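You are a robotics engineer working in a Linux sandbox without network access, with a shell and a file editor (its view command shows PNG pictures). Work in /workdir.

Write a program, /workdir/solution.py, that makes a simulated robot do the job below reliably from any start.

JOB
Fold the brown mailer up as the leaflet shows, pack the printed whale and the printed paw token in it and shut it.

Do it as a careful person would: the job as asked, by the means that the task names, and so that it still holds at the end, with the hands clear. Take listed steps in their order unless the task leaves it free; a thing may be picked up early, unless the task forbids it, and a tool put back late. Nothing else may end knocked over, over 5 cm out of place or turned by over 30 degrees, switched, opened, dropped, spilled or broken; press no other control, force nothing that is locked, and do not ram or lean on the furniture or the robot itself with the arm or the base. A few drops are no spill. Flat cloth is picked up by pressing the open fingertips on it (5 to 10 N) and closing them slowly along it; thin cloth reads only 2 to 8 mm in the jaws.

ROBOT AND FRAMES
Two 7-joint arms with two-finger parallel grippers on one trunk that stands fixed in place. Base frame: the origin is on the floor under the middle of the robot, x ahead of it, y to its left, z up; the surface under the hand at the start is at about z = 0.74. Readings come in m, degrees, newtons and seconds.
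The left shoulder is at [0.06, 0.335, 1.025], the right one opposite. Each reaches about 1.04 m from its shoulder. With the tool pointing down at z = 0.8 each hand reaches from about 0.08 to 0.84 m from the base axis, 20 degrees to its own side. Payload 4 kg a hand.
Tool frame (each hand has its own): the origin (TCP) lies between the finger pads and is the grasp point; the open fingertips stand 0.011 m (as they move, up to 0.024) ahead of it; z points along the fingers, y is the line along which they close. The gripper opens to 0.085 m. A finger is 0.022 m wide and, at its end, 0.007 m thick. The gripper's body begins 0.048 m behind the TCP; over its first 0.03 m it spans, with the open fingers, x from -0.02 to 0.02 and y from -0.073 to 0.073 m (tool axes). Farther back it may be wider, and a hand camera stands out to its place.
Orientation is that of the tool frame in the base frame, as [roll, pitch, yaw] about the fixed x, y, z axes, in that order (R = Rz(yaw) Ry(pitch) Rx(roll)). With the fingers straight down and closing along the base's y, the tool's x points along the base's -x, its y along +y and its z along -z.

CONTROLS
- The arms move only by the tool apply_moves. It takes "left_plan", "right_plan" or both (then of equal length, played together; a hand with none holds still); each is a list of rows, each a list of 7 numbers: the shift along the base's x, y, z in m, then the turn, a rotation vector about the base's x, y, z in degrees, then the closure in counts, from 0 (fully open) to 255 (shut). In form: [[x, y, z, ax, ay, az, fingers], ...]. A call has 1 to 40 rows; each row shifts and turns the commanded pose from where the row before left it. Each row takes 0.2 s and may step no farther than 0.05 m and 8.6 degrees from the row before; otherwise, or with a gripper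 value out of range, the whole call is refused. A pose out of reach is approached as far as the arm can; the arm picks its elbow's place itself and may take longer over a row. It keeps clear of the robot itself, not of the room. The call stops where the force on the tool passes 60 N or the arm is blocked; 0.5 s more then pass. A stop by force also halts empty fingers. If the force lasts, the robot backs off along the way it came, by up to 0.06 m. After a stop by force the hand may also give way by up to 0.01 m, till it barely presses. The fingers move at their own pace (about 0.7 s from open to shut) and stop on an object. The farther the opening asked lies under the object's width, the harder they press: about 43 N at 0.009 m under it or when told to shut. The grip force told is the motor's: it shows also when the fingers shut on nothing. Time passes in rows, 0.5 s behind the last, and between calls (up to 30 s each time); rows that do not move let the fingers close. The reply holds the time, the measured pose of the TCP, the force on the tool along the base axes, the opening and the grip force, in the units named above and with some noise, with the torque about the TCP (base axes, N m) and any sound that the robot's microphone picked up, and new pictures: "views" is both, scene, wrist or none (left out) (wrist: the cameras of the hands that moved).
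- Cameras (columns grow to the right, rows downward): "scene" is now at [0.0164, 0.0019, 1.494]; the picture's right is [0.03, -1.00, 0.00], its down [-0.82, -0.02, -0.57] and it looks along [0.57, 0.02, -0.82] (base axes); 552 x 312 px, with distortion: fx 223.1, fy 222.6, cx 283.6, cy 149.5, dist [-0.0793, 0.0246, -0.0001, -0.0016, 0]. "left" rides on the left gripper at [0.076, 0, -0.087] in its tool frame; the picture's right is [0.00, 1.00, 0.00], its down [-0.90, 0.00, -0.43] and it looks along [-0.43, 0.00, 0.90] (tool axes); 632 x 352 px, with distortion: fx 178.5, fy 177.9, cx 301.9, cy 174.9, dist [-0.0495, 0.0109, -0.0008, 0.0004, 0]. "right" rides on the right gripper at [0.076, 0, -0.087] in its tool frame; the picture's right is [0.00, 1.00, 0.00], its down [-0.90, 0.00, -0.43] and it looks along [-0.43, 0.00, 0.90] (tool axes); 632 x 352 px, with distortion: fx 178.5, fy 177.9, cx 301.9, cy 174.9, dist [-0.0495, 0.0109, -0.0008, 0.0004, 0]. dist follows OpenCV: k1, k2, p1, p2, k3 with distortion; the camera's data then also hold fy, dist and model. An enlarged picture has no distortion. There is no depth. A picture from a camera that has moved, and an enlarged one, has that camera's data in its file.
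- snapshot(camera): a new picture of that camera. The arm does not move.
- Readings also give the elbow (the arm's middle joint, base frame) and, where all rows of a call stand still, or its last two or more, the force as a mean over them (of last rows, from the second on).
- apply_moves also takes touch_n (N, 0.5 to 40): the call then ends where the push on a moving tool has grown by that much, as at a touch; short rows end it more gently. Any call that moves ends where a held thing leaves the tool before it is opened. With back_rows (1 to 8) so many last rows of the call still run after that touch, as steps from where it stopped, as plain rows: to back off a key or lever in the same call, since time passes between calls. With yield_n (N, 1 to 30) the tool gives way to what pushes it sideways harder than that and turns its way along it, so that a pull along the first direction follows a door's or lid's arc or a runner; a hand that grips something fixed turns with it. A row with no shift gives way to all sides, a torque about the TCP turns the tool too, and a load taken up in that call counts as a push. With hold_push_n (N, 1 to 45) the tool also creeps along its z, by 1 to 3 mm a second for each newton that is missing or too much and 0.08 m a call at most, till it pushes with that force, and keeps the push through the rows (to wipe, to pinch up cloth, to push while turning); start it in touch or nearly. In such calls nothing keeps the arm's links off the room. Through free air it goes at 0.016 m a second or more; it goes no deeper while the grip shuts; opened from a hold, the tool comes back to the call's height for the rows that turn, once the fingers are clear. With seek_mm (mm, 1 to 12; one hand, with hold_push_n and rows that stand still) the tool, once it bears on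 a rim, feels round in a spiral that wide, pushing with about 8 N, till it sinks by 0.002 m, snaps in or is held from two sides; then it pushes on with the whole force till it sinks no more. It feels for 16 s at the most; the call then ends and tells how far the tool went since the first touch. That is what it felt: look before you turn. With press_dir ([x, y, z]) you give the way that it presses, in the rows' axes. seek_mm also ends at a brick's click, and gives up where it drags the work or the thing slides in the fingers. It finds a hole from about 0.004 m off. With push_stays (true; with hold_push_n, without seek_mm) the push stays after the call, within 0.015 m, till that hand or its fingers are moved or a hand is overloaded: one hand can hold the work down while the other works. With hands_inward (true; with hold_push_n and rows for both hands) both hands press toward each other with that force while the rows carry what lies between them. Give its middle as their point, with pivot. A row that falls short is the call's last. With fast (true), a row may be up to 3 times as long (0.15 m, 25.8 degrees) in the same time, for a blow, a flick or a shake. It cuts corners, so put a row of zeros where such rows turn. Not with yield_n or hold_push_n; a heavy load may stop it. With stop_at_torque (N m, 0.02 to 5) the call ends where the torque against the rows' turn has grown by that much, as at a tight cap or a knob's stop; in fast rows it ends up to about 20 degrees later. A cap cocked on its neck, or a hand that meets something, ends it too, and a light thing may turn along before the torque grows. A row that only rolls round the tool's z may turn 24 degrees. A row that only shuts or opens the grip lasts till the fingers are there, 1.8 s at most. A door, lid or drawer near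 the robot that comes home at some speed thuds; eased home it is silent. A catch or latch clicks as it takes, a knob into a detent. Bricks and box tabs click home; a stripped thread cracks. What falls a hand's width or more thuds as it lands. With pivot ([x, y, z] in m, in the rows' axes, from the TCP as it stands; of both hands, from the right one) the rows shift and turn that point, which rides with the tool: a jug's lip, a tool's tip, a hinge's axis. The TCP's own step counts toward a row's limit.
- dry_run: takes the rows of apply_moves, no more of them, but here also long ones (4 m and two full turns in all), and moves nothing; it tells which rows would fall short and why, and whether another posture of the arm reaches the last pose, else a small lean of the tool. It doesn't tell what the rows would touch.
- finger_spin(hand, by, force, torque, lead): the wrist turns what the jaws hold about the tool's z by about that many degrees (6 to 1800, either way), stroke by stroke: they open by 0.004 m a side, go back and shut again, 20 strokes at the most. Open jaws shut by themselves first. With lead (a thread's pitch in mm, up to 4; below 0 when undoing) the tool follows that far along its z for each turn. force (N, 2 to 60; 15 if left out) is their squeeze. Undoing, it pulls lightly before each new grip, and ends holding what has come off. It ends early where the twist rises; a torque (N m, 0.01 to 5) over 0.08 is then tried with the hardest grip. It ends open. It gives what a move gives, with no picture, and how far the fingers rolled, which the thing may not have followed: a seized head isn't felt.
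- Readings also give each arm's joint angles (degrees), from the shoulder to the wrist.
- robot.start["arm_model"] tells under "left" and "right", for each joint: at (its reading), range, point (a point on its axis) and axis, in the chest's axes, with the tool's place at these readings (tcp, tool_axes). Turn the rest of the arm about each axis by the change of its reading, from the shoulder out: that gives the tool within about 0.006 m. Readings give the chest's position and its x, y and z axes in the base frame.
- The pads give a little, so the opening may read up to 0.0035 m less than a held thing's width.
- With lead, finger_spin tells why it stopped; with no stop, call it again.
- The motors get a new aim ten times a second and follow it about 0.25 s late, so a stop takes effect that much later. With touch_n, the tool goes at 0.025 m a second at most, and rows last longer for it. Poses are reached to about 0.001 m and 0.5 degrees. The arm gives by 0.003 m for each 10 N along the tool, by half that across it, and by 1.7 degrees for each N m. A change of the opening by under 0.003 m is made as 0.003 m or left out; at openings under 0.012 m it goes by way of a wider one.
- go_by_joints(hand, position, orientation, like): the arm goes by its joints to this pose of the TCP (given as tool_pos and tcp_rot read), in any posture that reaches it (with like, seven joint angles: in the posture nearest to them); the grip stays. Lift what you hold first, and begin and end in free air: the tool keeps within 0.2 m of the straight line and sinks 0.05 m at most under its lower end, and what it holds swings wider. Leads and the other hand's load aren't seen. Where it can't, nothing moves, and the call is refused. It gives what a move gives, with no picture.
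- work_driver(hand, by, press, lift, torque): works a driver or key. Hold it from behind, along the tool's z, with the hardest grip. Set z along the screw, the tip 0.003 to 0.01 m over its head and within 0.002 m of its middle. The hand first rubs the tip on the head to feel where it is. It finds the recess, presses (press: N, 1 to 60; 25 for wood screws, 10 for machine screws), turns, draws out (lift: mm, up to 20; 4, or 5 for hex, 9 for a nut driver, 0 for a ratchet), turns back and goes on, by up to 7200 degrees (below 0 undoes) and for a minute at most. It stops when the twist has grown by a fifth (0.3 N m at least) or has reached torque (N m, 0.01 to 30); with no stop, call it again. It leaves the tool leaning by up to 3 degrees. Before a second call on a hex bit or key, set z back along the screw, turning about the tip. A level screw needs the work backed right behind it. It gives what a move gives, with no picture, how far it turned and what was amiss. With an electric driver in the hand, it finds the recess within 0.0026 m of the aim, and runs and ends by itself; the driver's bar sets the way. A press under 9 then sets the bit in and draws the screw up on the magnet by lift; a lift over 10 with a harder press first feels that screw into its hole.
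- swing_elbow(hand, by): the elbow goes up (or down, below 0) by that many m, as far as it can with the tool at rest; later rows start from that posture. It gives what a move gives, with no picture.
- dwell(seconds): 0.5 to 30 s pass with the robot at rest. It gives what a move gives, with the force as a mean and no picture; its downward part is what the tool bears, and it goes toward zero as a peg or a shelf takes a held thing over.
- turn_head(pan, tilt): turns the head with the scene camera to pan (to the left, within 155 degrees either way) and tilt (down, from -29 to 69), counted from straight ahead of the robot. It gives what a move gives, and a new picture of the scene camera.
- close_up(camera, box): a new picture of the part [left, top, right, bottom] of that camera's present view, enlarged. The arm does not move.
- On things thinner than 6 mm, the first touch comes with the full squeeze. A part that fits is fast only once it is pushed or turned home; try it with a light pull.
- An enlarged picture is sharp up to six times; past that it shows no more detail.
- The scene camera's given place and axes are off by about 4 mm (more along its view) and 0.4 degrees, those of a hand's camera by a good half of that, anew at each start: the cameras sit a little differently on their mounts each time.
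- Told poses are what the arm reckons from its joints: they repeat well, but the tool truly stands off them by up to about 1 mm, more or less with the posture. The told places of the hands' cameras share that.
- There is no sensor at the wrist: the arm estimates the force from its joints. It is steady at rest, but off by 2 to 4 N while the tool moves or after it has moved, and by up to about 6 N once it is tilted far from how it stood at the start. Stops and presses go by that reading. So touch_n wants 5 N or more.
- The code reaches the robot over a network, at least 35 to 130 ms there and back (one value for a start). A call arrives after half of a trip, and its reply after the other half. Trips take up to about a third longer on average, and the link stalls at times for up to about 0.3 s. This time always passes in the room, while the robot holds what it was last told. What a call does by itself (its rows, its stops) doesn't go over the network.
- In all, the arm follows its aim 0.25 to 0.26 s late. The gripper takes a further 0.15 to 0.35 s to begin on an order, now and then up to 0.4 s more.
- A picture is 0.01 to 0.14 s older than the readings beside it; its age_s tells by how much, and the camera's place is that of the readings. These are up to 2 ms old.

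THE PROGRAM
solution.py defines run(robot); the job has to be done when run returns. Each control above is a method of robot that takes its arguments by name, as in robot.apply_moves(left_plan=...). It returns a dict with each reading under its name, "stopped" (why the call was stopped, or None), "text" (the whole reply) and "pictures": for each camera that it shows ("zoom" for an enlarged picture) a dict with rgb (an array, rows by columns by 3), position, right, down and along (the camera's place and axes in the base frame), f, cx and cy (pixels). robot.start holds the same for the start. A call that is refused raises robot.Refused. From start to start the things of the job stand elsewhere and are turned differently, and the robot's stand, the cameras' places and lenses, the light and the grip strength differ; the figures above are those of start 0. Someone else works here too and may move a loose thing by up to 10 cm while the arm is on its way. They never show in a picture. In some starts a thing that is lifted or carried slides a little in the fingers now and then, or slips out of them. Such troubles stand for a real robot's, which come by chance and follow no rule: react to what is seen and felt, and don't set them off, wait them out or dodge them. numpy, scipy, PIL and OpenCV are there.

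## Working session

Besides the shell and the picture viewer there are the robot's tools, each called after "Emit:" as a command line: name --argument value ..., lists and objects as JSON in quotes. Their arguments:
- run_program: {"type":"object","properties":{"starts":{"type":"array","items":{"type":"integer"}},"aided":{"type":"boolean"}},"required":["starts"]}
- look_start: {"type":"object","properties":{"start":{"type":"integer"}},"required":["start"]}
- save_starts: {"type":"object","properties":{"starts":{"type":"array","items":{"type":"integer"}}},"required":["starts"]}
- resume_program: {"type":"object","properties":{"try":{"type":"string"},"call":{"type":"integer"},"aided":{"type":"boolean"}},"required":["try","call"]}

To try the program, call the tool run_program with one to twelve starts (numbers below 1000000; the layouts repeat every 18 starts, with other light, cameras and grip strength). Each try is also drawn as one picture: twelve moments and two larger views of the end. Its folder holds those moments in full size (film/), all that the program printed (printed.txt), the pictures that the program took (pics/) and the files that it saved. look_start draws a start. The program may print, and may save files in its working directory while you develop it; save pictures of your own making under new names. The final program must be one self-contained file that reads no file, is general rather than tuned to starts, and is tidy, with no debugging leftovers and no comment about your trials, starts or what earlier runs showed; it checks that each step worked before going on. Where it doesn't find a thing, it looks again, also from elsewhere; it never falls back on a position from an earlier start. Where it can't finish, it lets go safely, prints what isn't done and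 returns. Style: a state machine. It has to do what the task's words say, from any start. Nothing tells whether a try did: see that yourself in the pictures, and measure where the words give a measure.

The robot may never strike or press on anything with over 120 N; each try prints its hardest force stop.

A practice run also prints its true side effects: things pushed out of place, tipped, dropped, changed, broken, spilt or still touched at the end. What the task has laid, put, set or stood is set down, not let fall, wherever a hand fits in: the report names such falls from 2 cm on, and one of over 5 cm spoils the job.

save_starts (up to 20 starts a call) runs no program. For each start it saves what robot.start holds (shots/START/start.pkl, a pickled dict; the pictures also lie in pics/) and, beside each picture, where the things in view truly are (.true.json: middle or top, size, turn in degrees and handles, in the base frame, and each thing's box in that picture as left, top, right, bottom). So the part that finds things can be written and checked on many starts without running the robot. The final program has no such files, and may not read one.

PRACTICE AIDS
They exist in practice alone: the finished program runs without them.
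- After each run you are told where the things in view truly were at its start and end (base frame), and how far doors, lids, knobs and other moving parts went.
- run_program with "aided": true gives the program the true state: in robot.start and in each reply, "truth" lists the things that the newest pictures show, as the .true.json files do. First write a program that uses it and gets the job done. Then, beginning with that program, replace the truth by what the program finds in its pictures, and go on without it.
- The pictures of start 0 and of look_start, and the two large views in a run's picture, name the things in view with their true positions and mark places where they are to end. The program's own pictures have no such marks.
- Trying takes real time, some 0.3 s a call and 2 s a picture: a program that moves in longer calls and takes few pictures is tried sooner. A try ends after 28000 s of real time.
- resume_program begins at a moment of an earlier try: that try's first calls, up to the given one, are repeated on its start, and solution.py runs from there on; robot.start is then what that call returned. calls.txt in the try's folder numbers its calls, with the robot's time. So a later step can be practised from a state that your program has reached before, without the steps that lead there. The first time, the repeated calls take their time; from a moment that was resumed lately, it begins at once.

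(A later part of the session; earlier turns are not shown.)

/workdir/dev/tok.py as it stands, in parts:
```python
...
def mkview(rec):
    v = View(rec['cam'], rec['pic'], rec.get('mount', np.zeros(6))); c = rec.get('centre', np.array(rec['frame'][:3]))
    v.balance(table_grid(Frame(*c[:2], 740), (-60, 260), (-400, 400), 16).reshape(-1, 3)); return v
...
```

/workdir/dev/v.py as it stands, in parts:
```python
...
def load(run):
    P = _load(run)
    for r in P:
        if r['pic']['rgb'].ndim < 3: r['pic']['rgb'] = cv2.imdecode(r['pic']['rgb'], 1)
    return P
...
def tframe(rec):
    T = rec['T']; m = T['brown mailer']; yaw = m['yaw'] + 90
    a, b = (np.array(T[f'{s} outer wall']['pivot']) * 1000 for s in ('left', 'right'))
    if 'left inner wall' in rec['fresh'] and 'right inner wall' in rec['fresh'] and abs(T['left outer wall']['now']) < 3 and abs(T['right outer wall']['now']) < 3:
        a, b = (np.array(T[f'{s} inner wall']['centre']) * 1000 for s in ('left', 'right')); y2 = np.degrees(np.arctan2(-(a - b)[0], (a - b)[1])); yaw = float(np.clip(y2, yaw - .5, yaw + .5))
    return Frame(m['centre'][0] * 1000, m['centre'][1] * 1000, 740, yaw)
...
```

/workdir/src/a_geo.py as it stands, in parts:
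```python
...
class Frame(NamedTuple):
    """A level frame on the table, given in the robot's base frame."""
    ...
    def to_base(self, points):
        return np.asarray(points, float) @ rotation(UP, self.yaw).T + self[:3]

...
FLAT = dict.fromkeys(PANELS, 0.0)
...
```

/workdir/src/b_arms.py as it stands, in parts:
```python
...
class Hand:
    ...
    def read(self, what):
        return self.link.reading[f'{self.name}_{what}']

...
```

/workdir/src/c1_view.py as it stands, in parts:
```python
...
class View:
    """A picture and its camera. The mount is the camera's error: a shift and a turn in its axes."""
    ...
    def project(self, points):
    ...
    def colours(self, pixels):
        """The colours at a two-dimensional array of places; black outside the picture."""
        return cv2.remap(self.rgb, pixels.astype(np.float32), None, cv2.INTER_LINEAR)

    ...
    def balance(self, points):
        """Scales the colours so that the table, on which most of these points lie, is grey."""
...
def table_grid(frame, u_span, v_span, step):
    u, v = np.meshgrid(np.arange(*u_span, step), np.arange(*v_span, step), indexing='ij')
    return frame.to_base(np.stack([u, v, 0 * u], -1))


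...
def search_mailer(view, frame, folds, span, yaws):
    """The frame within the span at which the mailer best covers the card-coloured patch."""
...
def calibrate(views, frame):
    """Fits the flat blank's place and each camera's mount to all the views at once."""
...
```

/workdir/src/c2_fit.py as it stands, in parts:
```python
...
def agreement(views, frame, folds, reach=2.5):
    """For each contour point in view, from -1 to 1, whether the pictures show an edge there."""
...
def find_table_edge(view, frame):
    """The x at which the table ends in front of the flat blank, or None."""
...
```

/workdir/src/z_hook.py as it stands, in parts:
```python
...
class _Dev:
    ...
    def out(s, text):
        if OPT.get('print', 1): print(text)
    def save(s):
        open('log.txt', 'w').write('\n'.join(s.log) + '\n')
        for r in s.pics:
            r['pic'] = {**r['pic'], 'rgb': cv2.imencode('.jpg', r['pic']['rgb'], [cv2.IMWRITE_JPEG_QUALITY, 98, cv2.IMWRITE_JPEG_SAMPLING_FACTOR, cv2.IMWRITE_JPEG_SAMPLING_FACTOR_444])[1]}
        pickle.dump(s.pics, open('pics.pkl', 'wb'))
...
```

```bash
cd /workdir; cat src/d_moves.py
```

```text
# ----------------------------------------------------------------------------------- folding

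class Folder:
    """The handwork on the mailer. Each piece of it starts and ends with both hands parked."""

    def __init__(self, link, hands, eyes):
        self.link, self.hands, self.eyes = link, hands, eyes
        self.left, self.right = hands[1], hands[-1]
        self.clicked = set()

    @property
    def folds(self):
        return self.eyes.folds

    @staticmethod
    def way_in(hand, gap):
        """From the lookout to above the floor, in front of the standing lid."""
        s = hand.side
        return [tips_at((-30, 180 * s, 170), from_side(s, 70), gap),
                tips_at((-25, 40 * s, 120), from_front(84), gap)]

    def arrive(self, hand, *poses):
        """Brings a hand close to the mailer. If the other is free, it checks that nobody has moved it."""
        hand.move(*poses, still=1)
        watcher = self.hands[-hand.side]
        if watcher.parked and not self.eyes.still_there(watcher):
            raise Trouble('the mailer has been moved')

    def leave_tray(self, hand):
        hand.lift(100)
        hand.park(*self.way_in(hand, hand.aim.gap)[::-1])

    def slide(self, goal):
        """Drags the mailer to the goal under the open fingertips."""
        hand, start = self.left, self.link.frame
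        # The card lags behind the fingertips, turns only while it travels, and swings when pulled sideways.
        way = (np.array(goal) - start) * (1.09, 1.09, 0, 1.5)
        way[3] += 0.055 * way[1] * (self.folds['back'] < 50)
        bend = way / 2
        if np.hypot(*way[:2]) < 12 * max(1, min(5, abs(way[3]))):
            bend[0] += 40 if goal.x < self.eyes.edge + 70 else -30
        way[:2] += 3 * unit((way - bend)[:2])
        pose = resting(tips_at((0, 0, 0), from_front(82, max(0, -way[3]) - start.yaw), 85))
        self.arrive(hand, self.way_in(hand, 85)[0], pose.shifted(z=100), pose.shifted(z=65))
        hand.move(pose.shifted(z=6), step=20, still=1)
        hand.move(pose.shifted(z=-8), step=4, still=1)
        hand.move(*[start.pose_to_local(Frame(*(start + shift)).pose_to_base(pose.shifted(z=-8)))
                    for shift in (bend, way)], step=10, turn=2, still=1)
        self.link.frame = goal
        self.leave_tray(hand)

    # The front and back walls are raised with the front wall over the table's edge.

    @staticmethod
    def behind_lid(s, angle):
        """The fingertips behind the tuck flap, with the back wall at this angle."""
        return pushing('tuck', {'back': angle}, 226, 50 * s, from_side(s, 31.6, -10))

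    def hold_floor(self, force=35):
        pose = resting(tips_at((22, 0, 0), edgewise(-1, 62)))
        self.arrive(self.right, pose.shifted(z=90), pose.shifted(z=25))
        self.right.hold_down(pose, force)

    def lift_lid(self):
        """Tips the blank on the table's edge to get a finger under the lid, and creases it up."""
        left, right = self.left, self.right
        under = resting(tips_at((226, 50, 0), from_side(1, 31.6, -10)), 4)
        v = np.clip(-self.link.frame.y - 10, -50, 50)
        lever = resting(tips_at((-88, v, 0), from_front(45), 60))
        self.arrive(left, under.shifted(8, 60, 60), under.shifted(8, 60, 6))
        right.move(tips_at((-30, -120, 150), from_front(80, -30), 60), lever.shifted(z=70),
                   lever.shifted(z=6))
        right.move(lever.shifted(z=-11), step=3, still=1)
        left.move(under, step=15)
        right.move(lever.shifted(z=15), step=4)
        right.move(lever.shifted(z=60))
        self.hold_floor()
        left.move(*[self.behind_lid(1, a) for a in (15, 22, 30, 40, 50, 60, 74)], still=1)
        left.move(*[self.behind_lid(1, a) for a in (60, 45, 30, 22)], still=1)
        left.park(left.pose.shifted(0, 130, 30))
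        right.lift(80)
        right.park()

    def raise_front(self):
        """Lifts the front wall from below and folds it well past upright, for it springs back."""
        left, right = self.left, self.right
        R, v = from_front(55), np.clip(20 - self.link.frame.y, 0, 55)

        def lifting(angle):
            edge = outer_face('front', {'front': angle}, -107.5, v)
            return tips_at(edge + 16 * R[:, 2] + 11 * R[:, 0], R)

        def folding(angle):
            return pushing('front', {'front': angle}, -91, v, R)

        now = self.folds['front']
        path = [lifting(a) for a in (-3, 5, 15, 25, 35, 45) if a > now - 25]
        path += [folding(a) for a in (55, 65, 80, 95, 110, 125, 136, 145) if a > min(now - 25, 50)]
        way = [tips_at((0, 190, 150), from_front(90, 45)), tips_at((-90, v + 50, 100), from_front(70))]
        self.hold_floor()
        left.move(*way, path[0].shifted(-15, 0, 35))
        left.move(path[0].shifted(-15), path[0], step=15)
        left.move(*path[1:], still=1)
        self.link.wait(15)
        left.move(*[folding(a) for a in (125, 110, 95, 80, 65)], still=1)
        left.park(left.pose.shifted(z=60), *way[::-1])
        right.lift(80)
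        right.park()

    def raise_back(self):
        """Leans the lid over the floor, then walks the fingertips down to the back wall."""
        left, right = self.left, self.right
        high, low = from_side(1, 31.6, -10), tool_axes((-0.35, -0.55, -0.76), (0, -1, 1))

        def folding(angle, u, v, share):
            panel = 'tuck' if u > 203 else 'lid' if u > 108 else 'back'
            return pushing(panel, {'back': angle}, u, v, blend(high, low, share))

        # Half folded, the blank tips back on to its lid unless one hand or the other keeps it from that.
        path = [self.behind_lid(1, a) for a in np.linspace(max(self.folds['back'] - 12, 6), 100, 9)]
        tippy = self.folds['back'] < 50
        if tippy:
            self.hold_floor(15)
        left.move(path[0].shifted(0, 130, 30), *path[:2], still=1)
        if tippy:
            right.lift(50)
        pin = resting(tips_at((0, -165, 0), from_side(-1, 65), 55))
        right.move(pin.shifted(z=50), pin.shifted(z=25))
        right.hold_down(pin)
        left.move(*path[2:], still=1)
        left.move(*[folding(*at) for at in (
            (110, 226, 50, 0.3), (120, 215, 45, 0.6), (125, 190, 40, 1), (128, 160, 30, 1),
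            (130, 130, 25, 1), (130, 94, 20, 1), (140, 94, 20, 1), (150, 94, 20, 1), (158, 94, 20, 1))], still=1)
        self.link.wait(15)
        left.move(*[folding(*at) for at in (
            (148, 94, 20, 1), (135, 94, 20, 1), (120, 100, 20, 1), (105, 130, 25, 1), (92, 180, 40, 1),
            (80, 215, 50, 0.6))], self.behind_lid(1, 65), still=1)
        left.park(left.pose.shifted(v=130))
        right.lift(60)
        right.park()

    # From here on the mailer stands wholly on the table.

    def pin_floor(self, hand):
        pose = resting(tips_at((-8, 25 * hand.side, 0), from_front(86), 40))
        self.arrive(hand, *self.way_in(hand, 40), pose.shifted(z=70))
        hand.move(pose.shifted(z=20), step=25)
        hand.hold_down(pose)

    def fold_ears(self, s):
        """Folds both ears of one side in, against their walls and back."""
        hand, holder = self.hands[s], self.hands[-s]
        self.pin_floor(holder)
        for wall, end in (('back', 1), ('front', -1)):
            ear = f'{SIDES[s]} {wall} ear'

            def folding(angle):
                R = from_side(s, 40, -end * np.interp(angle, (0, 60, 160), (8, 5, -14)))
                return resting(pushing(ear, {wall: 87, ear: angle}, 62 * end, 111 * s, R), 6.5)

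            path = [folding(a) for a in (-32, 0, 20, 40, 60, 80, 100, 120, 140, 168)]
            hand.move(path[0].shifted(0, 35 * s, 45), path[0].shifted(0, 35 * s, 15), *path, still=30)
            hand.move(*path[-2:3:-1], path[4].shifted(0, 35 * s, 15), still=1)
        tidy = tips_at((0, 70 * s, 14), from_side(s, 40), 36)
        hand.move(tidy.shifted(0, 50 * s, 5), tidy, tidy.shifted(0, 50 * s, 5), step=15, still=1)
        hand.park()
        self.leave_tray(holder)

    def square_back(self):
        """Pushes the back wall upright again, so that its ears lie within the side walls."""
        hand, holder = self.right, self.left
        self.pin_floor(holder)
        start = min(self.folds['back'] - 15, 60)
        path = [self.behind_lid(-1, a) for a in np.linspace(start, 94, 5)]
        hand.move(path[0].shifted(0, -110, 20), *path, still=5)
        hand.move(*[self.behind_lid(-1, a) for a in (85, 75, 65)], step=4, still=1)
        hand.park(hand.pose.shifted(v=-130))
        self.leave_tray(holder)

    def roll_side(self, s):
        """Raises a side wall, rolls it over the ears and presses its tabs into their slots."""
        hand, holder = self.hands[s], self.hands[-s]
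        outer, top, inner = (f'{SIDES[s]} {name}' for name in ('outer', 'top', 'inner'))

        def rolling(wall, roll=11, lean=58, gap=0):
            over = min(90, max(roll / 2, roll - 10))
            return pushing(inner, {outer: wall, top: over, inner: roll - over}, -15, 191 * s,
                           edgewise(s, 90 - lean), gap, -s if gap else 0)

        def raising(wall, lean=58, gap=80):
            return pushing(outer, {outer: wall}, -15, 124 * s, edgewise(s, 90 - lean), gap, s)

        def pinching(angle, reach, height, clear):
            inside = outer_face(inner, {outer: 90, top: 90, inner: angle}, -10, s * (149 + reach))
            span = inside - (-10, s * (84.5 + clear), height)
            lean = np.degrees(np.arctan2(span[2], abs(span[1])))
            return tips_at(inside - span / 2, edgewise(s, 90 - lean), np.linalg.norm(span))

        def astride(gap, height):
            return tips_at((-10, s * (84.7 - max(gap, 10) / 2), height), from_front(), gap)

        if self.folds[top] < 20:
            under = resting(tips_at((-15, 191 * s, 0), edgewise(s, 32)), 4)
            way = [under.shifted(z=150, back=20), under.shifted(0, 32 * s, 48), under.shifted(0, 32 * s, 8)]
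            rise = [rolling(a) for a in (10, 20, 30, 45, 60, 75, 90)]
            roll = [rolling(90, *at) for at in ((12, 58, 8), (20, 56, 30), (30, 52, 55), (50, 45, 70), (70, 36, 68))]
        else:
            # A flap that is creased already would curl up, so the lower finger lifts the outer wall itself.
            under = resting(raising(30), 10)
            way = [under.shifted(z=90, back=90), under.shifted(back=80), under.shifted(back=50)]
            rise = [raising(a) for a in (35, 45, 60, 75, 90)]
            roll = [raising(90, 45, 74), raising(90, 34, 68)]

        # The holder takes the front wall and tips the tray, which lifts the flap off the table.
        around = tips_at((-54, -28 * s, 37), from_side(-s, 60), 64)
        held = tips_at((-49, -28 * s, 37), from_side(-s, 60)).shifted(back=-0.5)
        self.arrive(hand, *way)
        holder.move(around.shifted(z=110, back=20), around.shifted(back=50), around)
        holder.move(held, step=3, still=4)
        holder.move(held.turned((s, 0, 0), 10, np.array([0, -84 * s, 0])), turn=2, still=1)
        hand.move(under, step=12)
        holder.move(held.shifted(z=-1), turn=2, still=1)

        clicks = self.link.clicks
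        hand.move(*rise, still=1)
        hand.move(*roll, rolling(90, 90, 27, 62), step=8, still=2)
        hand.move(pinching(15, 40, 33, 2), pinching(30, 40, 28, 0), pinching(45, 42, 23, 0),
                  astride(35, 19), astride(28, 19), step=4, still=2)
        hand.move(astride(24, 20), astride(20, 22), astride(16, 24), step=1.5, still=2)

        # Pinched hard, pushed down and rocked, the inner wall creeps down till its tabs click in.
        for _ in range(3):
            hand.move(astride(13, 25), astride(8, 23), step=1.5, still=5)
            hand.move(astride(8, 13), step=1.5, still=2)
            hand.grip(3)
            for _ in range(2):
                hand.press(35)
                pinch = hand.pose._replace(R=from_front())
                if self.link.clicks == clicks:
                    hand.move(*[pinch.turned((s, 0, 0), tilt, pinch.shifted(z=-24).p)
                                for tilt in (-6, 6, -6, 6, 0)], turn=2, still=1)
                if self.link.clicks > clicks:
                    break
            hand.move(pinch.shifted(z=9), step=3)
            if self.link.clicks > clicks:
                break
            hand.grip(13)
        hand.grip(30)
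        hand.lift(55)
        on_top = tips_at((-5, 78.5 * s, WALL_TOP), from_front())
        hand.move(on_top.shifted(z=12).opened(30))
        hand.grip(0, still=4)
        hand.feel_down(on_top)
        hand.press(30, rows=8)
        if self.link.clicks > clicks:
            self.clicked.add(s)
        hand.lift(60)
        hand.park(tips_at((-30, 170 * s, 150), from_front(90, 30 * s)))
        holder.grip(40)
        holder.lift(20, back=70)
        holder.park()

    # The lid's flaps.

    def hold_lid(self):
        around = tips_at((50, -58, 100), from_side(-1, 20)).opened(50)
        self.arrive(self.right, around.shifted(back=130), around)
        self.right.grip(0, still=5)

    def release_lid(self):
        self.right.grip(40)
        self.right.lift(0, back=110)
        self.right.park()

    def hold_rim(self):
        """The left hand pins the tray by its side wall, outside the way of the lid."""
        pose = tips_at((-2, 88.5, 61.4), from_side(-1, 108.5), 52)
        self.arrive(self.left, *[tips_at((-10, 230, 200), from_front(90, yaw), 52) for yaw in (90, 180, 270)],
                    pose.shifted(z=10, back=50))
        self.left.hold_down(pose)

    def release_rim(self):
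        self.left.lift(40, back=20)
        self.left.park(*[tips_at((-10, 230, 200), from_front(90, yaw), 52) for yaw in (270, 180, 90)])

    def fold_tuck(self):
        """Creases the tuck flap only briefly: its spring is what holds the lid shut."""
        def folding(angle):
            return pushing('tuck', {**TRAY, 'tuck': angle}, 238, -15, from_front())

        way = [tips_at((0, 190, 260), from_side(1, 70)), tips_at((50, 20, 260), from_front())]
        self.hold_lid()
        self.left.move(*way, folding(-20).shifted(z=60), folding(-20))
        self.left.move(*[folding(a) for a in (0, 20, 40, 60, 80, 100, 138)], still=1)
        self.left.move(*[folding(a) for a in (100, 80, 60, 40)], still=1)
        self.left.lift(40)
        self.left.park(*way[::-1])
        self.release_lid()

    def fold_wing(self, s):
        """Folds a wing in so far that it springs back to just inside square."""
        hand, wing = self.hands[s], f'{SIDES[s]} wing'
        most, give = (163, 0) if s > 0 else (160, 9)

        def folding(angle):
            R = from_side(s, 20, -np.interp(angle, (0, 60, 160), (8, 5, -16)))
            lid = give * cs(angle)[0] * (angle > 5)
            return pushing(wing, {**TRAY, 'lid': lid, wing: angle}, 156, 108 * s, R)

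        self.hold_lid() if s > 0 else self.hold_rim()
        path = [folding(a) for a in (-25, 0, 20, 40, 60, 80, 100, 120, most)]
        hand.move(path[0].shifted(-20, 65 * s, 60), path[0].shifted(0, 45 * s, 10), *path, still=30)
        hand.move(*path[-2:3:-1], path[4].shifted(0, 45 * s, 10), still=1)
        hand.park()
        self.release_lid() if s > 0 else self.release_rim()

    def shut(self):
        """Tips the lid with the jaws astride it, pinches the tuck flap in and pushes it home."""
        hand = self.right

        def astride(angle, down, gap=85):
            on_lid = outer_face('lid', {**TRAY, 'back': 91.3, 'lid': angle}, 202.5 - down, -36)
            return tips_at(on_lid - (gap / 2, 0, 0), from_side(-1, 90), gap)

        self.hold_rim()
        hand.move(tips_at((0, -170, 260), from_side(-1, 90), 85), astride(-8, 14).shifted(z=70),
                  astride(-8, 14), still=1)
        if hand.move(*[astride(a, 14) for a in (0, 12, 24, 36, 48)], step=8, still=1, touch_n=12):
            raise Trouble('a wing catches on the side wall')
        hand.move(*[astride(48, 14, gap) for gap in (75, 65, 53)], step=3, still=3)
        hand.move(astride(48, 25, 53), astride(48, 36, 53), astride(48, 42, 50), astride(48, 47, 46),
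                  step=2, still=3)
        if hand.move(*[astride(*at, 46) for at in ((54, 49), (60, 51), (66, 50), (72, 36), (79, 24))],
                     step=3, touch_n=20):
            raise Trouble('the tuck flap catches')
        hand.move(astride(87, 19, 46), astride(94, 19, 46), step=3, still=1)
        self.link.wait(10)
        hand.move(*[astride(a, 19, 46) for a in (90, 85, 80, 70)], step=1, still=1)
        hand.lift(60)
        hand.park()
        self.release_rim()


# ----------------------------------------------------------------------------------- packing

class Packer:
    """Picks the printed things up from the table and sets them down."""

    def __init__(self, link, hands, eyes):
        self.link, self.hands, self.eyes = link, hands, eyes

    def grip_yaw(self, thing, hand):
        """The hand's yaw for the grip: along the whale, or where the fingers have most room."""
        frame, seen = self.link.frame, self.eyes.things[thing]
        if thing is WHALE:
            return seen.yaw - frame.yaw
        near = frame.to_local(self.eyes.clutter) - frame.to_local(seen.place)

        def room(yaw):
            return clearance(near @ rotation(UP, yaw), [(-22, 22, -66, 66)]) - 0.05 * abs(yaw)

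        return max(hand.side * np.arange(0, 180, 15), key=room)

    @staticmethod
    def way_round(hand, now, yaw):
        """Yaws that lead from now to this yaw the way that keeps the last joint within its range."""
        joint = hand.read('joint angles')[6]
        goal = np.clip(wrap(joint - hand.side * (yaw - now)), -168, 168)
        return np.linspace(now, now + hand.side * (joint - goal), 4)

    def pick(self, thing):
        """Grips the thing and lifts it. Returns the hand, now unturned, and the grip's height."""
        frame = self.link.frame
        place = frame.to_local(self.eyes.things[thing].place)
        hand = self.hands[1 if place[1] > 0 else -1]
        gap, yaw = thing.width + 26, hand.side * 90

        def above(height, yaw):
            return tips_at((*place[:2], height), from_front(90, yaw), gap)

        # Look from above, turn, and look again from close by till the thing is seen to lie still.
        hand.move(above(130, yaw), still=2)
        for height in (70, 40, 40, 40):
            before, place = place, frame.to_local(self.eyes.find_from_hand(thing, hand).place)
            yaws = self.way_round(hand, yaw, self.grip_yaw(thing, hand))
            if hand.pose.p[2] < 80 and np.linalg.norm(place - before) < 4 and abs(yaws[-1] - yaw) < 8:
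                break
            yaw = yaws[-1]
            hand.move(*[above(max(height, 80 * (abs(yaw - yaws[0]) > 20)), y) for y in yaws],
                      above(height, yaw), still=2)
            hand.resync()
        else:
            raise Trouble(f'the {thing.name} does not lie still')

        grasp = resting(above(0, yaw)._replace(gap=thing.width), 3).opened(gap)
        if hand.move(grasp.shifted(z=20), grasp, step=5, still=1, touch_n=10):
            raise Trouble(f'the fingers land on the {thing.name}')
        hand.grip(0, still=5)
        if hand.width < 10:
            raise Trouble(f'the fingers miss the {thing.name}')
        hand.carrying = True
        hand.move(hand.pose.shifted(z=12), step=6)
        return hand, yaw, grasp.p[2]

    @staticmethod
    def set_down(hand, pose):
        """Lowers the thing till it rests and lets go. Returns False if it catches high up."""
        if not hand.move(pose.shifted(z=6), step=5, touch_n=7):
            hand.move(pose.shifted(z=-2), step=2, still=1, touch_n=6)
        if hand.pose.p[2] > pose.p[2] + 20:
            return False
        hand.carrying = False
        hand.grip(hand.width + 9, still=4)
        return True

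    def search_tray(self, thing):
        """Looks whether a thing that is nowhere on the table has slipped into the tray."""
        for hand in self.hands.values():
            way = Folder.way_in(hand, 85)[0], tips_at((15, 20 * hand.side, 95), from_front(100), 85)
            hand.move(*way, still=2)
            found = self.eyes.find_in_tray(thing, hand)
            hand.park(way[0])
            if found:
                return self.eyes.note_stowed(thing)
        raise Trouble(f'the {thing.name} is not in sight')

    def pack(self, thing):
        if thing not in self.eyes.things:
            self.eyes.search_table()
        if thing not in self.eyes.things:
            return self.search_tray(thing)
        hand, yaw, height = self.pick(thing)
        u, v = thing.slot
        start = hand.pose
        way = [start.shifted(z=20), *[Pose(start.p + 30 * UP, from_front(90, y))
                                      for y in np.linspace(yaw, 30 * hand.side, 4)]]
        way.append(Pose(np.array([u, 160 * hand.side, height + 85]), from_front(84)))
        hand.move(*way[:-1], step=15)
        hand.move(way[-1], step=25)
        # The hand leans away from the lid, and its links away from the side wall.
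        R = rotation((1, 0, 0), 13 * np.sign(v)) @ from_front(84)
        for shift in (0, -7, 7, -13, 13):
            pose = Pose(np.array([u + shift, v, height + CARD + 2]), R)
            hand.move(pose.shifted(z=80), step=25, still=2)
            if self.set_down(hand, pose):
                break
            hand.move(hand.pose.shifted(z=height + 85 - hand.pose.p[2]), step=15)
        else:
            hand.move(*way[::-1], step=20)
            self.set_down(hand, start.shifted(z=-12))
            raise Trouble(f'the {thing.name} does not go into the tray')
        self.eyes.note_stowed(thing)
        hand.lift(100)
        hand.park(*Folder.way_in(hand, hand.aim.gap)[::-1])


def clearance(points, boxes, enough=25):
    """How far the points stay from the boxes (u from, u to, v from, v to); below zero inside."""
    gaps = [np.max([u0 - points[:, 0], points[:, 0] - u1, v0 - points[:, 1], points[:, 1] - v1], 0)
            for u0, u1, v0, v1 in boxes]
    return np.concatenate([[enough], *gaps]).min()
```

```bash
cd /workdir; for f in dev/v.py dev/tok.py dev/sum.py dev/lg.py dev/ed.py dev/moved.py; do echo "## $f"; cat $f; done; ls runs/058_start23 runs/058_start23/*/ | head -50; cat runs/058_start23/printed.txt
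```

```text
## dev/v.py
import pickle, glob, sys
exec(open('/workdir/src/a_geo.py').read())
np.set_printoptions(precision=1, suppress=True, linewidth=200)
def load(run):
    P = _load(run)
    for r in P:
        if r['pic']['rgb'].ndim < 3: r['pic']['rgb'] = cv2.imdecode(r['pic']['rgb'], 1)
    return P
def _load(run): return pickle.load(open((glob.glob(f'/workdir/runs/{run}/pics.pkl') + glob.glob(f'/workdir/runs/{run}*/pics.pkl'))[0], 'rb'))
def tframe(rec):
    T = rec['T']; m = T['brown mailer']; yaw = m['yaw'] + 90
    a, b = (np.array(T[f'{s} outer wall']['pivot']) * 1000 for s in ('left', 'right'))
    if 'left inner wall' in rec['fresh'] and 'right inner wall' in rec['fresh'] and abs(T['left outer wall']['now']) < 3 and abs(T['right outer wall']['now']) < 3:
        a, b = (np.array(T[f'{s} inner wall']['centre']) * 1000 for s in ('left', 'right')); y2 = np.degrees(np.arctan2(-(a - b)[0], (a - b)[1])); yaw = float(np.clip(y2, yaw - .5, yaw + .5))
    return Frame(m['centre'][0] * 1000, m['centre'][1] * 1000, 740, yaw)
for _f in ('c1_view','c2_fit'): exec(open(f'/workdir/src/{_f}.py').read())
## dev/tok.py
exec(open('/workdir/dev/v.py').read())
import os
def mkview(rec):
    v = View(rec['cam'], rec['pic'], rec.get('mount', np.zeros(6))); c = rec.get('centre', np.array(rec['frame'][:3]))
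    v.balance(table_grid(Frame(*c[:2], 740), (-60, 260), (-400, 400), 16).reshape(-1, 3)); return v
if __name__ == '__main__':
  for run in sys.argv[1:]:
    out = []
    for i, r in enumerate(load(run)):
        if 'printed paw token' not in r['T']: continue
        p = np.array(r['T']['printed paw token']['centre']) * 1000; p[2] = 740
        v = mkview(r)
        if r['tag'] == 'find_from_hand': grid = table_grid(Frame(*r['centre']), (-150, 150), (-150, 150), 1)
        else: grid = table_grid(Frame(r.get('edge') or 331, 0, 740), (4, 470), (-580, 580), 2)
        sc, pl = best_disc(v, grid, orange); s = find_token(v, grid)
        vis = v.within(v.project(p[None]), 2)[0]
        if sc > .1 or r['tag'] in ('overview',): out.append(f"{i}{str(r['tag'])[:2]}{r['cam'][0]}{'+' if vis else '-'}:{sc:.2f}/{np.linalg.norm(s.place - p) if s else -1:.0f}")
    print(run, ' '.join(out))
## dev/sum.py
#!/usr/bin/env python3
"""sum.py RUN: one line per state, only the folds that changed"""
import sys, glob, re
for d in sorted(glob.glob(f'/workdir/runs/{sys.argv[1]}*')):
    print('=====', d.split('/')[-1]); last = {}
    try: lines = open(d + '/log.txt').read().split('\n')
    except Exception: continue
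    for l in lines:
        if re.search(r'fit-?\d', l):
            head, _, tail = l.partition('|'); seen = {}
            def f(m):
                k = m.group(1); seen[k] = seen.get(k, 0) + 1
                if k == 'LI' and 'LO=' not in head[:m.start()]: k = 'LID'
                v = float(m.group(2)); o = last.get(k, 0); last[k] = v
                return f' {k}={v:.0f}' if abs(v - o) > 2 else ''
            head = re.sub(r' ([A-Z]{2,3})=(-?[\d.]+)', f, head)
            head = re.sub(r'M\((\d+),(-?\d+),\d+,(-?\d+),t0\)', r'M\1,\2,\3', head)
            head = re.sub(r'#(\d+) t\d+ ', r'\1 ', head).replace(' the ', ' ')
            m = re.search(r'err \[([^\]]*)\]', tail)
            if m and max(abs(float(x)) for x in m.group(1).split()) < 1.5: tail = tail.replace(m.group(0), '')
            tail = re.sub(r' (LI|LT|RI|RT)[+-]\d+', '', tail)
            print(re.sub(r' +', ' ', head + tail.replace('fit0.', 'f')))
        elif 'moved' in l or 'force' in l.split('||')[-1] and '||' in l or 'thud' in l or 'blocked' in l: print('   !', l[:40], l.split('||')[-1][:110])
## dev/lg.py
#!/usr/bin/env python3
"""lg.py RUN STEPWORD KEYS [J]: compact log of steps whose name has the word"""
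import sys, glob, re
runs = sorted(glob.glob('/workdir/runs/*')); d = runs[-1] if sys.argv[1] == 'last' else sorted(glob.glob(f'/workdir/runs/{sys.argv[1]}*'))[-1]
keys = sys.argv[3].split(',') if len(sys.argv) > 3 else []; on = False
for l in open(d + '/log.txt').read().split('\n'):
    if l.startswith('=='): on = re.search(sys.argv[2], l)
    if not on or 'close_up:' in l: continue
    l = re.sub(r' ([A-Z]{2,3})=-?[\d.]+', lambda m: m.group(0) if m.group(1) in keys else '', l)
    if len(sys.argv) < 5: l = re.sub(r' J\[[^\]]*\]', '', l)
    l = re.sub(r'<[^ ]*', '', l).replace('. ', ' ').replace('.]', ']').replace('[ ', '[').replace("stopped in row", 'row').replace("'s line, as far along as the tool got", '')
    print(l[:220])
## dev/ed.py
def cut(s, a, b, new):
    i=s.index(a); j=s.index(b, i); return s[:i]+new+s[j:]
def rep(s, a, b):
    assert a in s, a; return s.replace(a, b)
class edit:
    def __init__(self, name): self.p=f'/workdir/src/{name}.py'; self.s=open(self.p).read()
    def rep(self, a, b): self.s=rep(self.s,a,b); return self
    def cut(self, a, b, new): self.s=cut(self.s,a,b,new); return self
    def save(self): open(self.p,'w').write(self.s)
## dev/moved.py
exec(open('/workdir/dev/v.py').read())
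for d in sorted(glob.glob(f'/workdir/runs/{sys.argv[1]}*/pics.pkl')):
    last={}; out=[]
    for r in pickle.load(open(d,'rb')):
        for n in ('printed whale','printed paw token','shipping box','leaflet'):
            for k,t in r['T'].items():
                if n in k and 'centre' in t:
                    p=np.array(t['centre'][:2])*1000
                    if k in last and np.linalg.norm(p-last[k])>8 and np.abs(tframe(r).to_local([*p,740])[:2]).max()>75: out.append(f"#{r['n']} {r['step']}: {k} {last[k]}->{p}")
                    last[k]=p
    print(d.split('/')[-2], out)
runs/058_start23:
calls.txt
film
film.png
log.txt
pics
pics.pkl
printed.txt
solution.py

runs/058_start23/film/:
00_0s.png
01_8s.png
02_14s.png
03_27s.png
04_32s.png
05_51s.png
06_56s.png
07_69s.png
08_78s.png
09_93s.png
10_101s.png
11_110s.png

runs/058_start23/pics/:
000_left.json
000_left.png
000_right.json
000_right.png
000_scene.json
000_scene.png
001_scene.json
001_scene.png
005_zoom.json
005_zoom.png
008_left.json
008_left.png
011_left.json
011_left.png
015_right.json
015_right.png
018_right.json
018_right.png
020_zoom.json
020_zoom.png
021_zoom.json
021_zoom.png
022_zoom.json
022_zoom.png
023_scene.json
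find the blank: the views of the blank do not agree
find the blank: the views of the blank do not agree
find the blank: the views of the blank do not agree
Not done: find the blank; slide the blank to the edge; lift the lid; raise the front wall; raise the back wall; slide the mailer back; fold the left ears in; fold the right ears in; square the back wall; roll the left wall over; roll the right wall over; pack the whale; pack the token; crease the tuck flap; fold the left wing in; fold the right wing in; shut the lid
real 106s
```

```bash
cd /workdir; cat > dev/sv.py <<'EOF'
exec(open('/workdir/dev/tok.py').read().split("if __name__")[0])
def surveys(run):
    P = load(run); out = []; cur = []
    for r in P:
        if r['step'].startswith('find') or not r['step']:
            cur.append(r)
            if len(cur) == 8: out.append(cur); cur = []
        else: break
    return out
if __name__ == '__main__':
  for run in sys.argv[1:]:
    for S in surveys(run):
        if [r['cam'] for r in S] != ['scene','left','left','right','right','scene','left','right']: continue
        for r in S: r['mount'] = np.zeros(6)
        V = [mkview(r) for r in S]
        score, blank = search_mailer(V[0], Frame(520, 0, 740), FLAT, 280, range(-180, 180, 4))
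        frame, mounts = calibrate(V[1:], blank)
        tf = tframe(S[-1])
        print(run, f'{score:.2f}', 'blank', np.array(blank) - tf, 'err', np.array(frame) - tf, 'agr', ' '.join(f'{agreement([v], frame, FLAT).mean():.2f}' for v in V[1:]), [find_table_edge(v, frame) for v in V[-2:]], np.array(tf))
EOF
python3 dev/sv.py 058_start23 058_start31 058_start30 058_start18
```

```text
058_start23 0.87 blank [-5.  -1.   0.  -2.4] err [0.5 0.7 0.4 0. ] agr 0.95 0.90 -0.68 -0.54 0.95 0.97 0.88 [431.4854951991948, 431.4854951991948] [555.   61.  740.    2.4]
058_start23 0.86 blank [-5.  -1.   0.  -2.4] err [0.4 0.8 0.6 0. ] agr 0.93 0.90 -0.80 -0.76 0.95 0.97 0.62 [431.39062940594977, 431.39062940594977] [555.   61.  740.    2.4]
058_start23 0.86 blank [-5.  -1.   0.  -2.4] err [0.5 0.6 0.4 0.1] agr 0.94 0.91 -0.57 -0.38 0.96 0.97 0.95 [431.5318644255459, 431.5318644255459] [555.   61.  740.    2.4]
058_start31 0.68 blank [-7.  -2.   0.   0.1] err [-0.4  0.2 -0.   0.2] agr 0.77 0.74 -0.55 0.55 0.93 0.96 0.90 [331.5641763351456, 331.5641763351456] [482.   -8.  740.    7.9]
058_start31 0.69 blank [-7.  -7.   0.   0.1] err [-0.1  0.   0.3  0.1] agr 0.60 0.65 0.54 0.56 0.68 0.95 0.84 [331.8895798208169, 331.8895798208169] [482.   -8.  740.    7.9]
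058_start30 0.89 blank [ 0.   3.   0.  -0.3] err [-0.2 -0.7  1.   0.1] agr 0.95 0.86 0.96 0.85 0.95 0.96 0.95 [430.7703866000594, 431.7703866000594] [580.   17.  740.   12.3]
058_start18 0.87 blank [-15.   -3.    0.    0.8] err [ 0.1 -0.2  0.4 -0. ] agr 0.93 0.92 0.94 0.94 0.95 0.97 0.96 [381.06393800760884, 382.06393800760884] [540.  -32.  740.   11.2]
```

```bash
cd /workdir; cat > tmp/a.py <<'EOF'
exec(open('/workdir/dev/sv.py').read().split("if __name__")[0])
rows=[]
for run in ('058_start23','058_start31'):
    S = surveys(run)[0]
    rows.append(np.hstack([S[i]['pic']['rgb'] for i in (1,3)]))
    rows.append(np.hstack([np.clip(mkview(S[i]).rgb,0,255).astype(np.uint8) for i in (1,3)]))
    for i in (1,2,3,4):
        v=mkview(S[i]); print(run,i,(v.rgb.mean((0,1))/S[i]['pic']['rgb'].mean((0,1))).round(2)*100)
from PIL import Image
Image.fromarray(np.vstack(rows)).save('tmp/a.png')
EOF
python3 tmp/a.py
```

```text
Traceback (most recent call last):
  File "/workdir/tmp/a.py", line 1, in <module>
    exec(open('/workdir/dev/sv.py').read().split("if __name__")[0])
    ~~~~^^^^^^^^^^^^^^^^^^^^^^^^^^^^^^^^^^^^^^^^^^^^^^^^^^^^^^^^^^^
  File "<string>", line 1
    exec(open('/workdir/dev/tok.py').read().split("
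                                                  ^
SyntaxError: unterminated string literal (detected at line 1)
```

View /workdir/tmp/a.png

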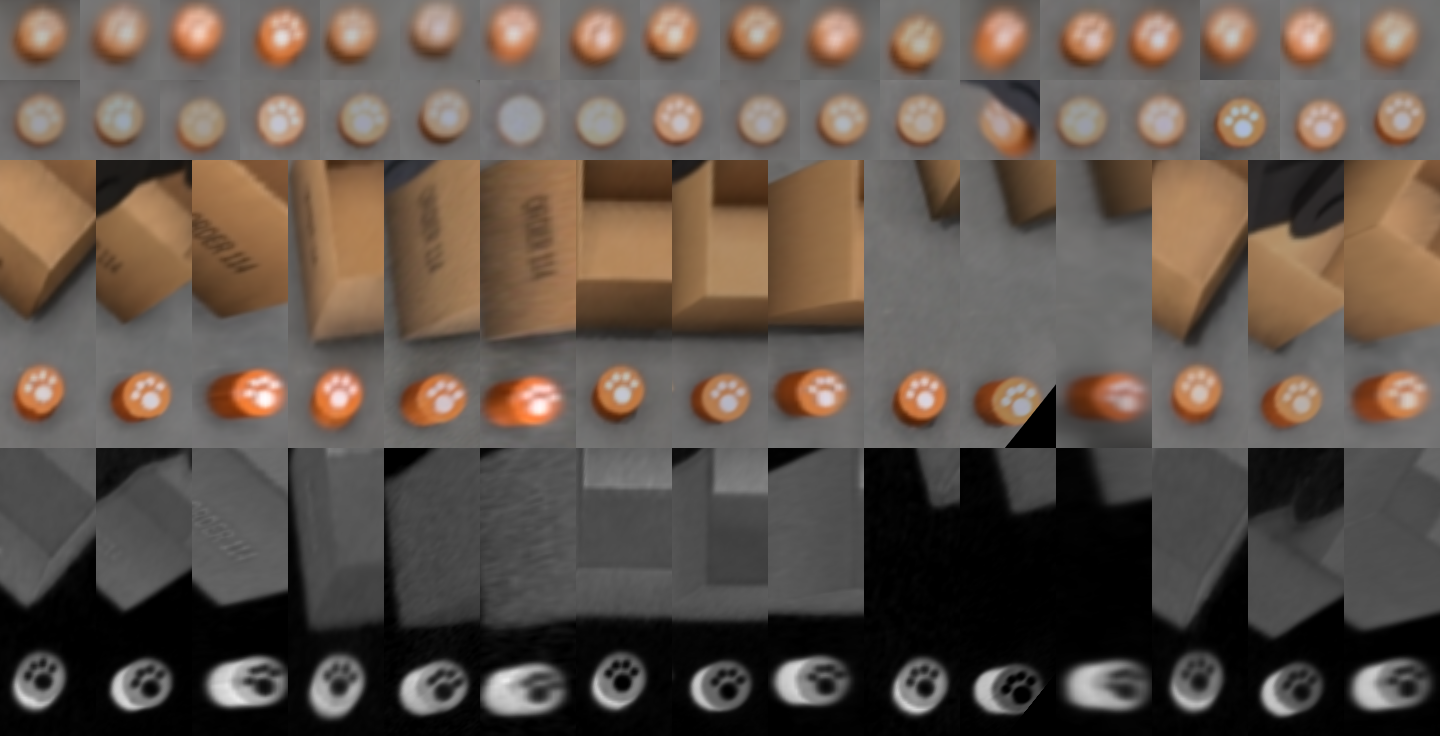

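```bash
cd /workdir; cat > dev/svl.py <<'EOF'
exec(open('/workdir/dev/v.py').read())
from PIL import Image
def mkview(rec):
    v = View(rec['cam'], rec['pic'], rec.get('mount', np.zeros(6))); c = rec.get('centre', np.array(rec['frame'][:3]))
    v.balance(table_grid(Frame(*c[:2], 740), (-60, 260), (-400, 400), 16).reshape(-1, 3)); return v
def surveys(run):
    P = load(run); out = []; cur = []
    for r in P:
        if r['step'].startswith('find') or not r['step']:
            cur.append(r)
            if len(cur) == 8: out.append(cur); cur = []
        else: break
    return [S for S in out if [r['cam'] for r in S] == ['scene','left','left','right','right','scene','left','right']]
EOF
cat > tmp/a.py <<'EOF'
exec(open('/workdir/dev/svl.py').read())
rows=[]
for run in ('058_start23','058_start31'):
    S = surveys(run)[0]
    rows.append(np.hstack([S[i]['pic']['rgb'] for i in (1,3)]))
    rows.append(np.hstack([np.clip(mkview(S[i]).rgb,0,255).astype(np.uint8) for i in (1,3)]))
    for i in (1,2,3,4):
        v=mkview(S[i]); print(run,i,(v.rgb.mean((0,1))/S[i]['pic']['rgb'].mean((0,1))).round(2)*100)
Image.fromarray(np.vstack(rows)).resize((948,1056)).save('tmp/a.png')
EOF
python3 tmp/a.py
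```

```text
058_start23 1 [76. 76. 78.]
058_start23 2 [74. 75. 77.]
058_start23 3 [54. 55. 57.]
058_start23 4 [55. 56. 59.]
058_start31 1 [73. 75. 76.]
058_start31 2 [71. 74. 74.]
058_start31 3 [57. 58. 63.]
058_start31 4 [71. 71. 78.]
```

View /workdir/tmp/a.png

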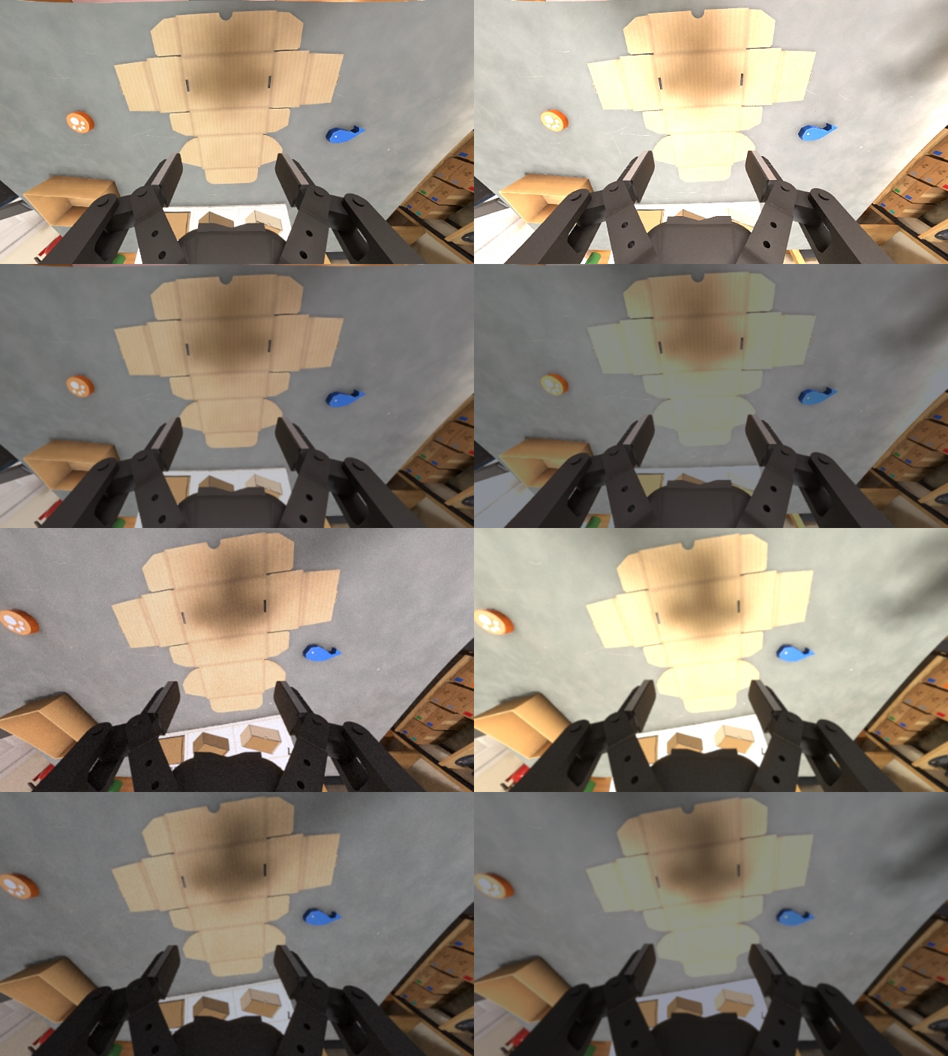

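```bash
cd /workdir; cat > tmp/a.py <<'EOF'
exec(open('/workdir/dev/svl.py').read())
import collections
for d in sorted(glob.glob('runs/05[1278]_*/pics.pkl')):
    run=d.split('/')[1]; G=collections.defaultdict(list)
    for r in load(run):
        v=View(r['cam'], r['pic'], np.zeros(6)); raw=v.rgb[...,0].sum()
        try: k=raw/mkview(r).rgb[...,0].sum()*120
        except Exception: continue
        zoom = r['pic'].get('dist') is None
        G[r['cam'][0]+('z' if zoom else 's')].append((k, r['pic']['rgb'].mean()))
    print(run.ljust(12), ' '.join(f"{k}:{np.min(np.array(v)[:,0]):.0f}-{np.median(np.array(v)[:,0]):.0f}-{np.max(np.array(v)[:,0]):.0f}(m{np.median(np.array(v)[:,1]):.0f})" for k,v in sorted(G.items())))
EOF
python3 tmp/a.py
```

```text
051_start1   ls:138-150-158(m119) lz:139-142-149(m127) rs:174-174-175(m131) rz:156-163-177(m128) sz:149-159-159(m135)
051_start15  ls:149-155-169(m125) lz:134-142-153(m123) rs:158-159-161(m121) rz:137-147-158(m118) sz:156-160-161(m138)
051_start16  ls:105-113-125(m96) lz:88-103-108(m91) rs:128-136-143(m106) rz:108-125-129(m98) sz:120-125-125(m107)
051_start5   ls:139-157-171(m120) lz:151-155-163(m123) rs:155-164-174(m126) rz:153-168-174(m132) sz:144-152-156(m120)
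051_start8   ls:136-150-165(m147) lz:131-142-171(m138) rs:133-134-136(m126) rz:122-135-150(m130) sz:136-143-143(m146)
057_start10  ls:131-144-158(m106) lz:132-141-149(m105) rs:123-134-144(m96) rz:126-135-145(m100) sz:112-119-120(m106)
057_start2   ls:138-156-176(m131) lz:122-136-142(m109) rs:134-146-157(m112) rz:124-132-150(m117) sz:136-137-143(m120)
057_start3   ls:126-135-148(m102) lz:109-117-132(m89) rs:119-120-134(m96) rz:98-109-124(m91) sz:115-117-119(m102)
057_start4   ls:148-160-168(m108) lz:128-148-162(m101) rs:155-164-177(m119) rz:145-162-172(m119) sz:161-170-171(m123)
057_start6   ls:170-174-197(m139) lz:166-173-181(m139) rs:136-145-150(m108) rz:120-130-144(m112) sz:152-156-159(m136)
057_start7   ls:138-145-159(m112) lz:119-133-143(m101) rs:125-143-148(m96) rz:131-138-151(m107) sz:129-134-135(m110)
058_start18  ls:98-121-135(m99) lz:95-104-111(m87) rs:115-125-138(m114) rz:98-110-120(m99) sz:103-104-106(m102)
058_start23  ls:153-164-168(m140) lz:127-130-132(m123) rs:212-221-245(m182) rz:166-177-187(m166) sz:151-152-155(m149)
058_start27  ls:125-142-160(m112) lz:125-133-144(m109) rs:113-129-137(m101) rz:113-119-131(m99) sz:127-129-130(m116)
058_start29  ls:143-161-185(m114) lz:139-153-175(m114) rs:140-152-170(m108) rz:141-153-165(m115) sz:158-171-172(m127)
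058_start30  ls:145-149-154(m115) lz:132-137-143(m113) rs:124-134-138(m113) rz:117-130-203(m119) sz:147-148-159(m116)
058_start31  ls:144-165-183(m126) lz:149-167-175(m124) rs:143-167-210(m116) rz:164-177-186(m134) sz:168-179-181(m143)
058_start32  ls:133-149-173(m122) lz:119-153-173(m121) rs:141-155-184(m119) rz:130-161-178(m136) sz:155-161-163(m137)
058_start35  ls:121-134-156(m107) lz:125-139-151(m110) rs:117-139-156(m110) rz:125-133-143(m105) sz:121-125-126(m105)
```

```bash
cd /workdir; cat > tmp/a.py <<'EOF'
exec(open('/workdir/dev/svl.py').read())
for run,k in (('058_start23',0),('058_start23',1),('058_start31',0)):
    S = surveys(run)[k]
    for i in (1,3,4,7):
        r=S[i]; v=View(r['cam'], r['pic'], np.zeros(6)); tf=tframe(r); T=r['T']
        pts=[(-80,0),(0,170),(0,-170),(80,100),(160,0),(230,0),(-20,250),(160,150),(160,-150),(-90,-170)]
        px=v.project(tf.to_base([(*p,0) for p in pts]))
        tk=v.project(np.array(T['printed paw token']['centre'])[None]*1000+[[0,0,8],[18,0,8],[-18,0,8]])
        print(run,i,' '.join(','.join(f'{c:.0f}' for c in x) for x in v.colours(px[None])[0]),'| tok',' '.join(','.join(f'{c:.0f}' for c in x) for x in v.colours(tk[None])[0]))
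EOF
python3 tmp/a.py; python3 - <<'EOF'
import numpy as np
from PIL import Image
a=np.array(Image.open('/workdir/runs/058_start23/pics/015_right.png').convert('RGB'))
print(a[200:204,300:310].transpose(2,0,1))
print(a[120:124,190:200].transpose(2,0,1))
EOF
```

```text
058_start23 1 164,131,92 240,203,159 242,212,165 238,201,156 243,209,161 247,214,165 155,154,150 165,164,160 167,167,160 156,157,151 | tok 254,248,237 244,206,164 248,176,106
058_start23 3 222,174,122 254,254,218 255,254,227 255,255,219 255,255,222 254,255,224 225,218,211 234,227,220 226,207,195 207,205,194 | tok 253,253,237 247,237,186 253,248,173
058_start23 4 250,201,145 254,254,208 255,255,228 254,255,211 254,254,210 0,0,0 215,208,203 221,215,209 227,225,215 125,119,112 | tok 254,255,253 250,241,166 229,215,174
058_start23 7 255,228,176 253,217,167 254,229,173 254,218,167 254,224,170 254,227,172 169,164,160 174,170,166 180,179,169 179,177,167 | tok 0,0,0 0,0,0 0,0,0
058_start23 1 174,139,99 250,214,168 252,224,177 248,212,166 253,221,172 255,225,176 165,164,160 177,175,171 176,176,169 167,167,161 | tok 254,254,246 244,212,169 253,189,120
058_start23 3 244,191,134 255,255,238 255,254,244 255,255,237 255,255,241 255,255,242 245,238,231 254,247,240 247,226,213 225,223,212 | tok 254,254,236 250,246,193 254,254,174
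058_start23 4 254,218,159 254,254,226 254,255,247 255,255,230 255,254,231 0,0,0 236,228,221 240,233,226 248,246,235 178,173,163 | tok 253,254,253 253,252,183 245,236,196
058_start23 7 254,240,184 254,231,179 253,241,183 253,231,177 254,238,180 254,239,181 180,175,171 186,181,176 192,190,180 190,187,178 | tok 0,0,0 0,0,0 0,0,0
058_start31 1 175,138,104 241,202,164 231,203,168 244,211,172 243,210,173 241,211,171 175,168,169 172,167,167 59,45,37 163,158,157 | tok 230,177,154 231,167,121 229,166,125
058_start31 3 186,152,106 254,255,206 254,255,209 255,255,207 254,255,211 255,254,210 214,212,194 217,214,196 71,59,46 200,200,183 | tok 254,253,237 252,228,175 253,241,188
058_start31 4 176,144,100 247,219,164 247,222,166 246,220,165 247,222,166 0,0,0 178,178,163 172,172,156 177,174,159 170,170,154 | tok 253,253,249 251,222,189 211,173,135
058_start31 7 254,217,159 254,216,158 255,220,160 254,219,160 255,219,159 255,222,160 174,172,158 166,165,150 172,172,156 174,174,158 | tok 0,0,0 0,0,0 0,0,0
[[[255 255 255 254 254 254 255 255 254 255]
  [255 255 255 254 255 255 255 255 254 255]
  [253 255 255 255 255 255 255 255 253 254]
  [255 255 255 255 255 255 255 255 253 253]]

 [[255 255 255 255 255 255 255 255 254 255]
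  [255 255 254 254 255 255 255 255 254 254]
  [255 255 255 254 255 255 255 255 253 253]
  [255 255 255 254 254 254 255 255 253 252]]

 [[222 222 222 221 219 219 222 221 220 223]
  [222 221 221 220 220 222 224 223 221 222]
  [219 221 221 219 218 222 226 225 221 222]
  [219 221 221 220 219 220 224 224 221 220]]]
[[[255 255 255 254 253 255 255 255 255 255]
  [255 255 255 253 255 255 255 255 255 255]
  [255 254 255 253 254 254 255 255 255 255]
  [255 255 255 254 255 253 254 254 255 255]]

 [[255 255 255 253 253 255 255 255 255 255]
  [255 255 255 253 255 255 254 255 255 255]
  [255 255 254 252 254 255 255 255 255 255]
  [255 255 254 254 255 255 254 254 254 255]]

 [[228 231 230 227 228 232 233 230 226 220]
  [226 230 230 227 229 231 232 230 225 221]
  [225 227 228 225 227 231 232 229 226 222]
  [224 226 228 227 230 230 230 228 226 223]]]
```

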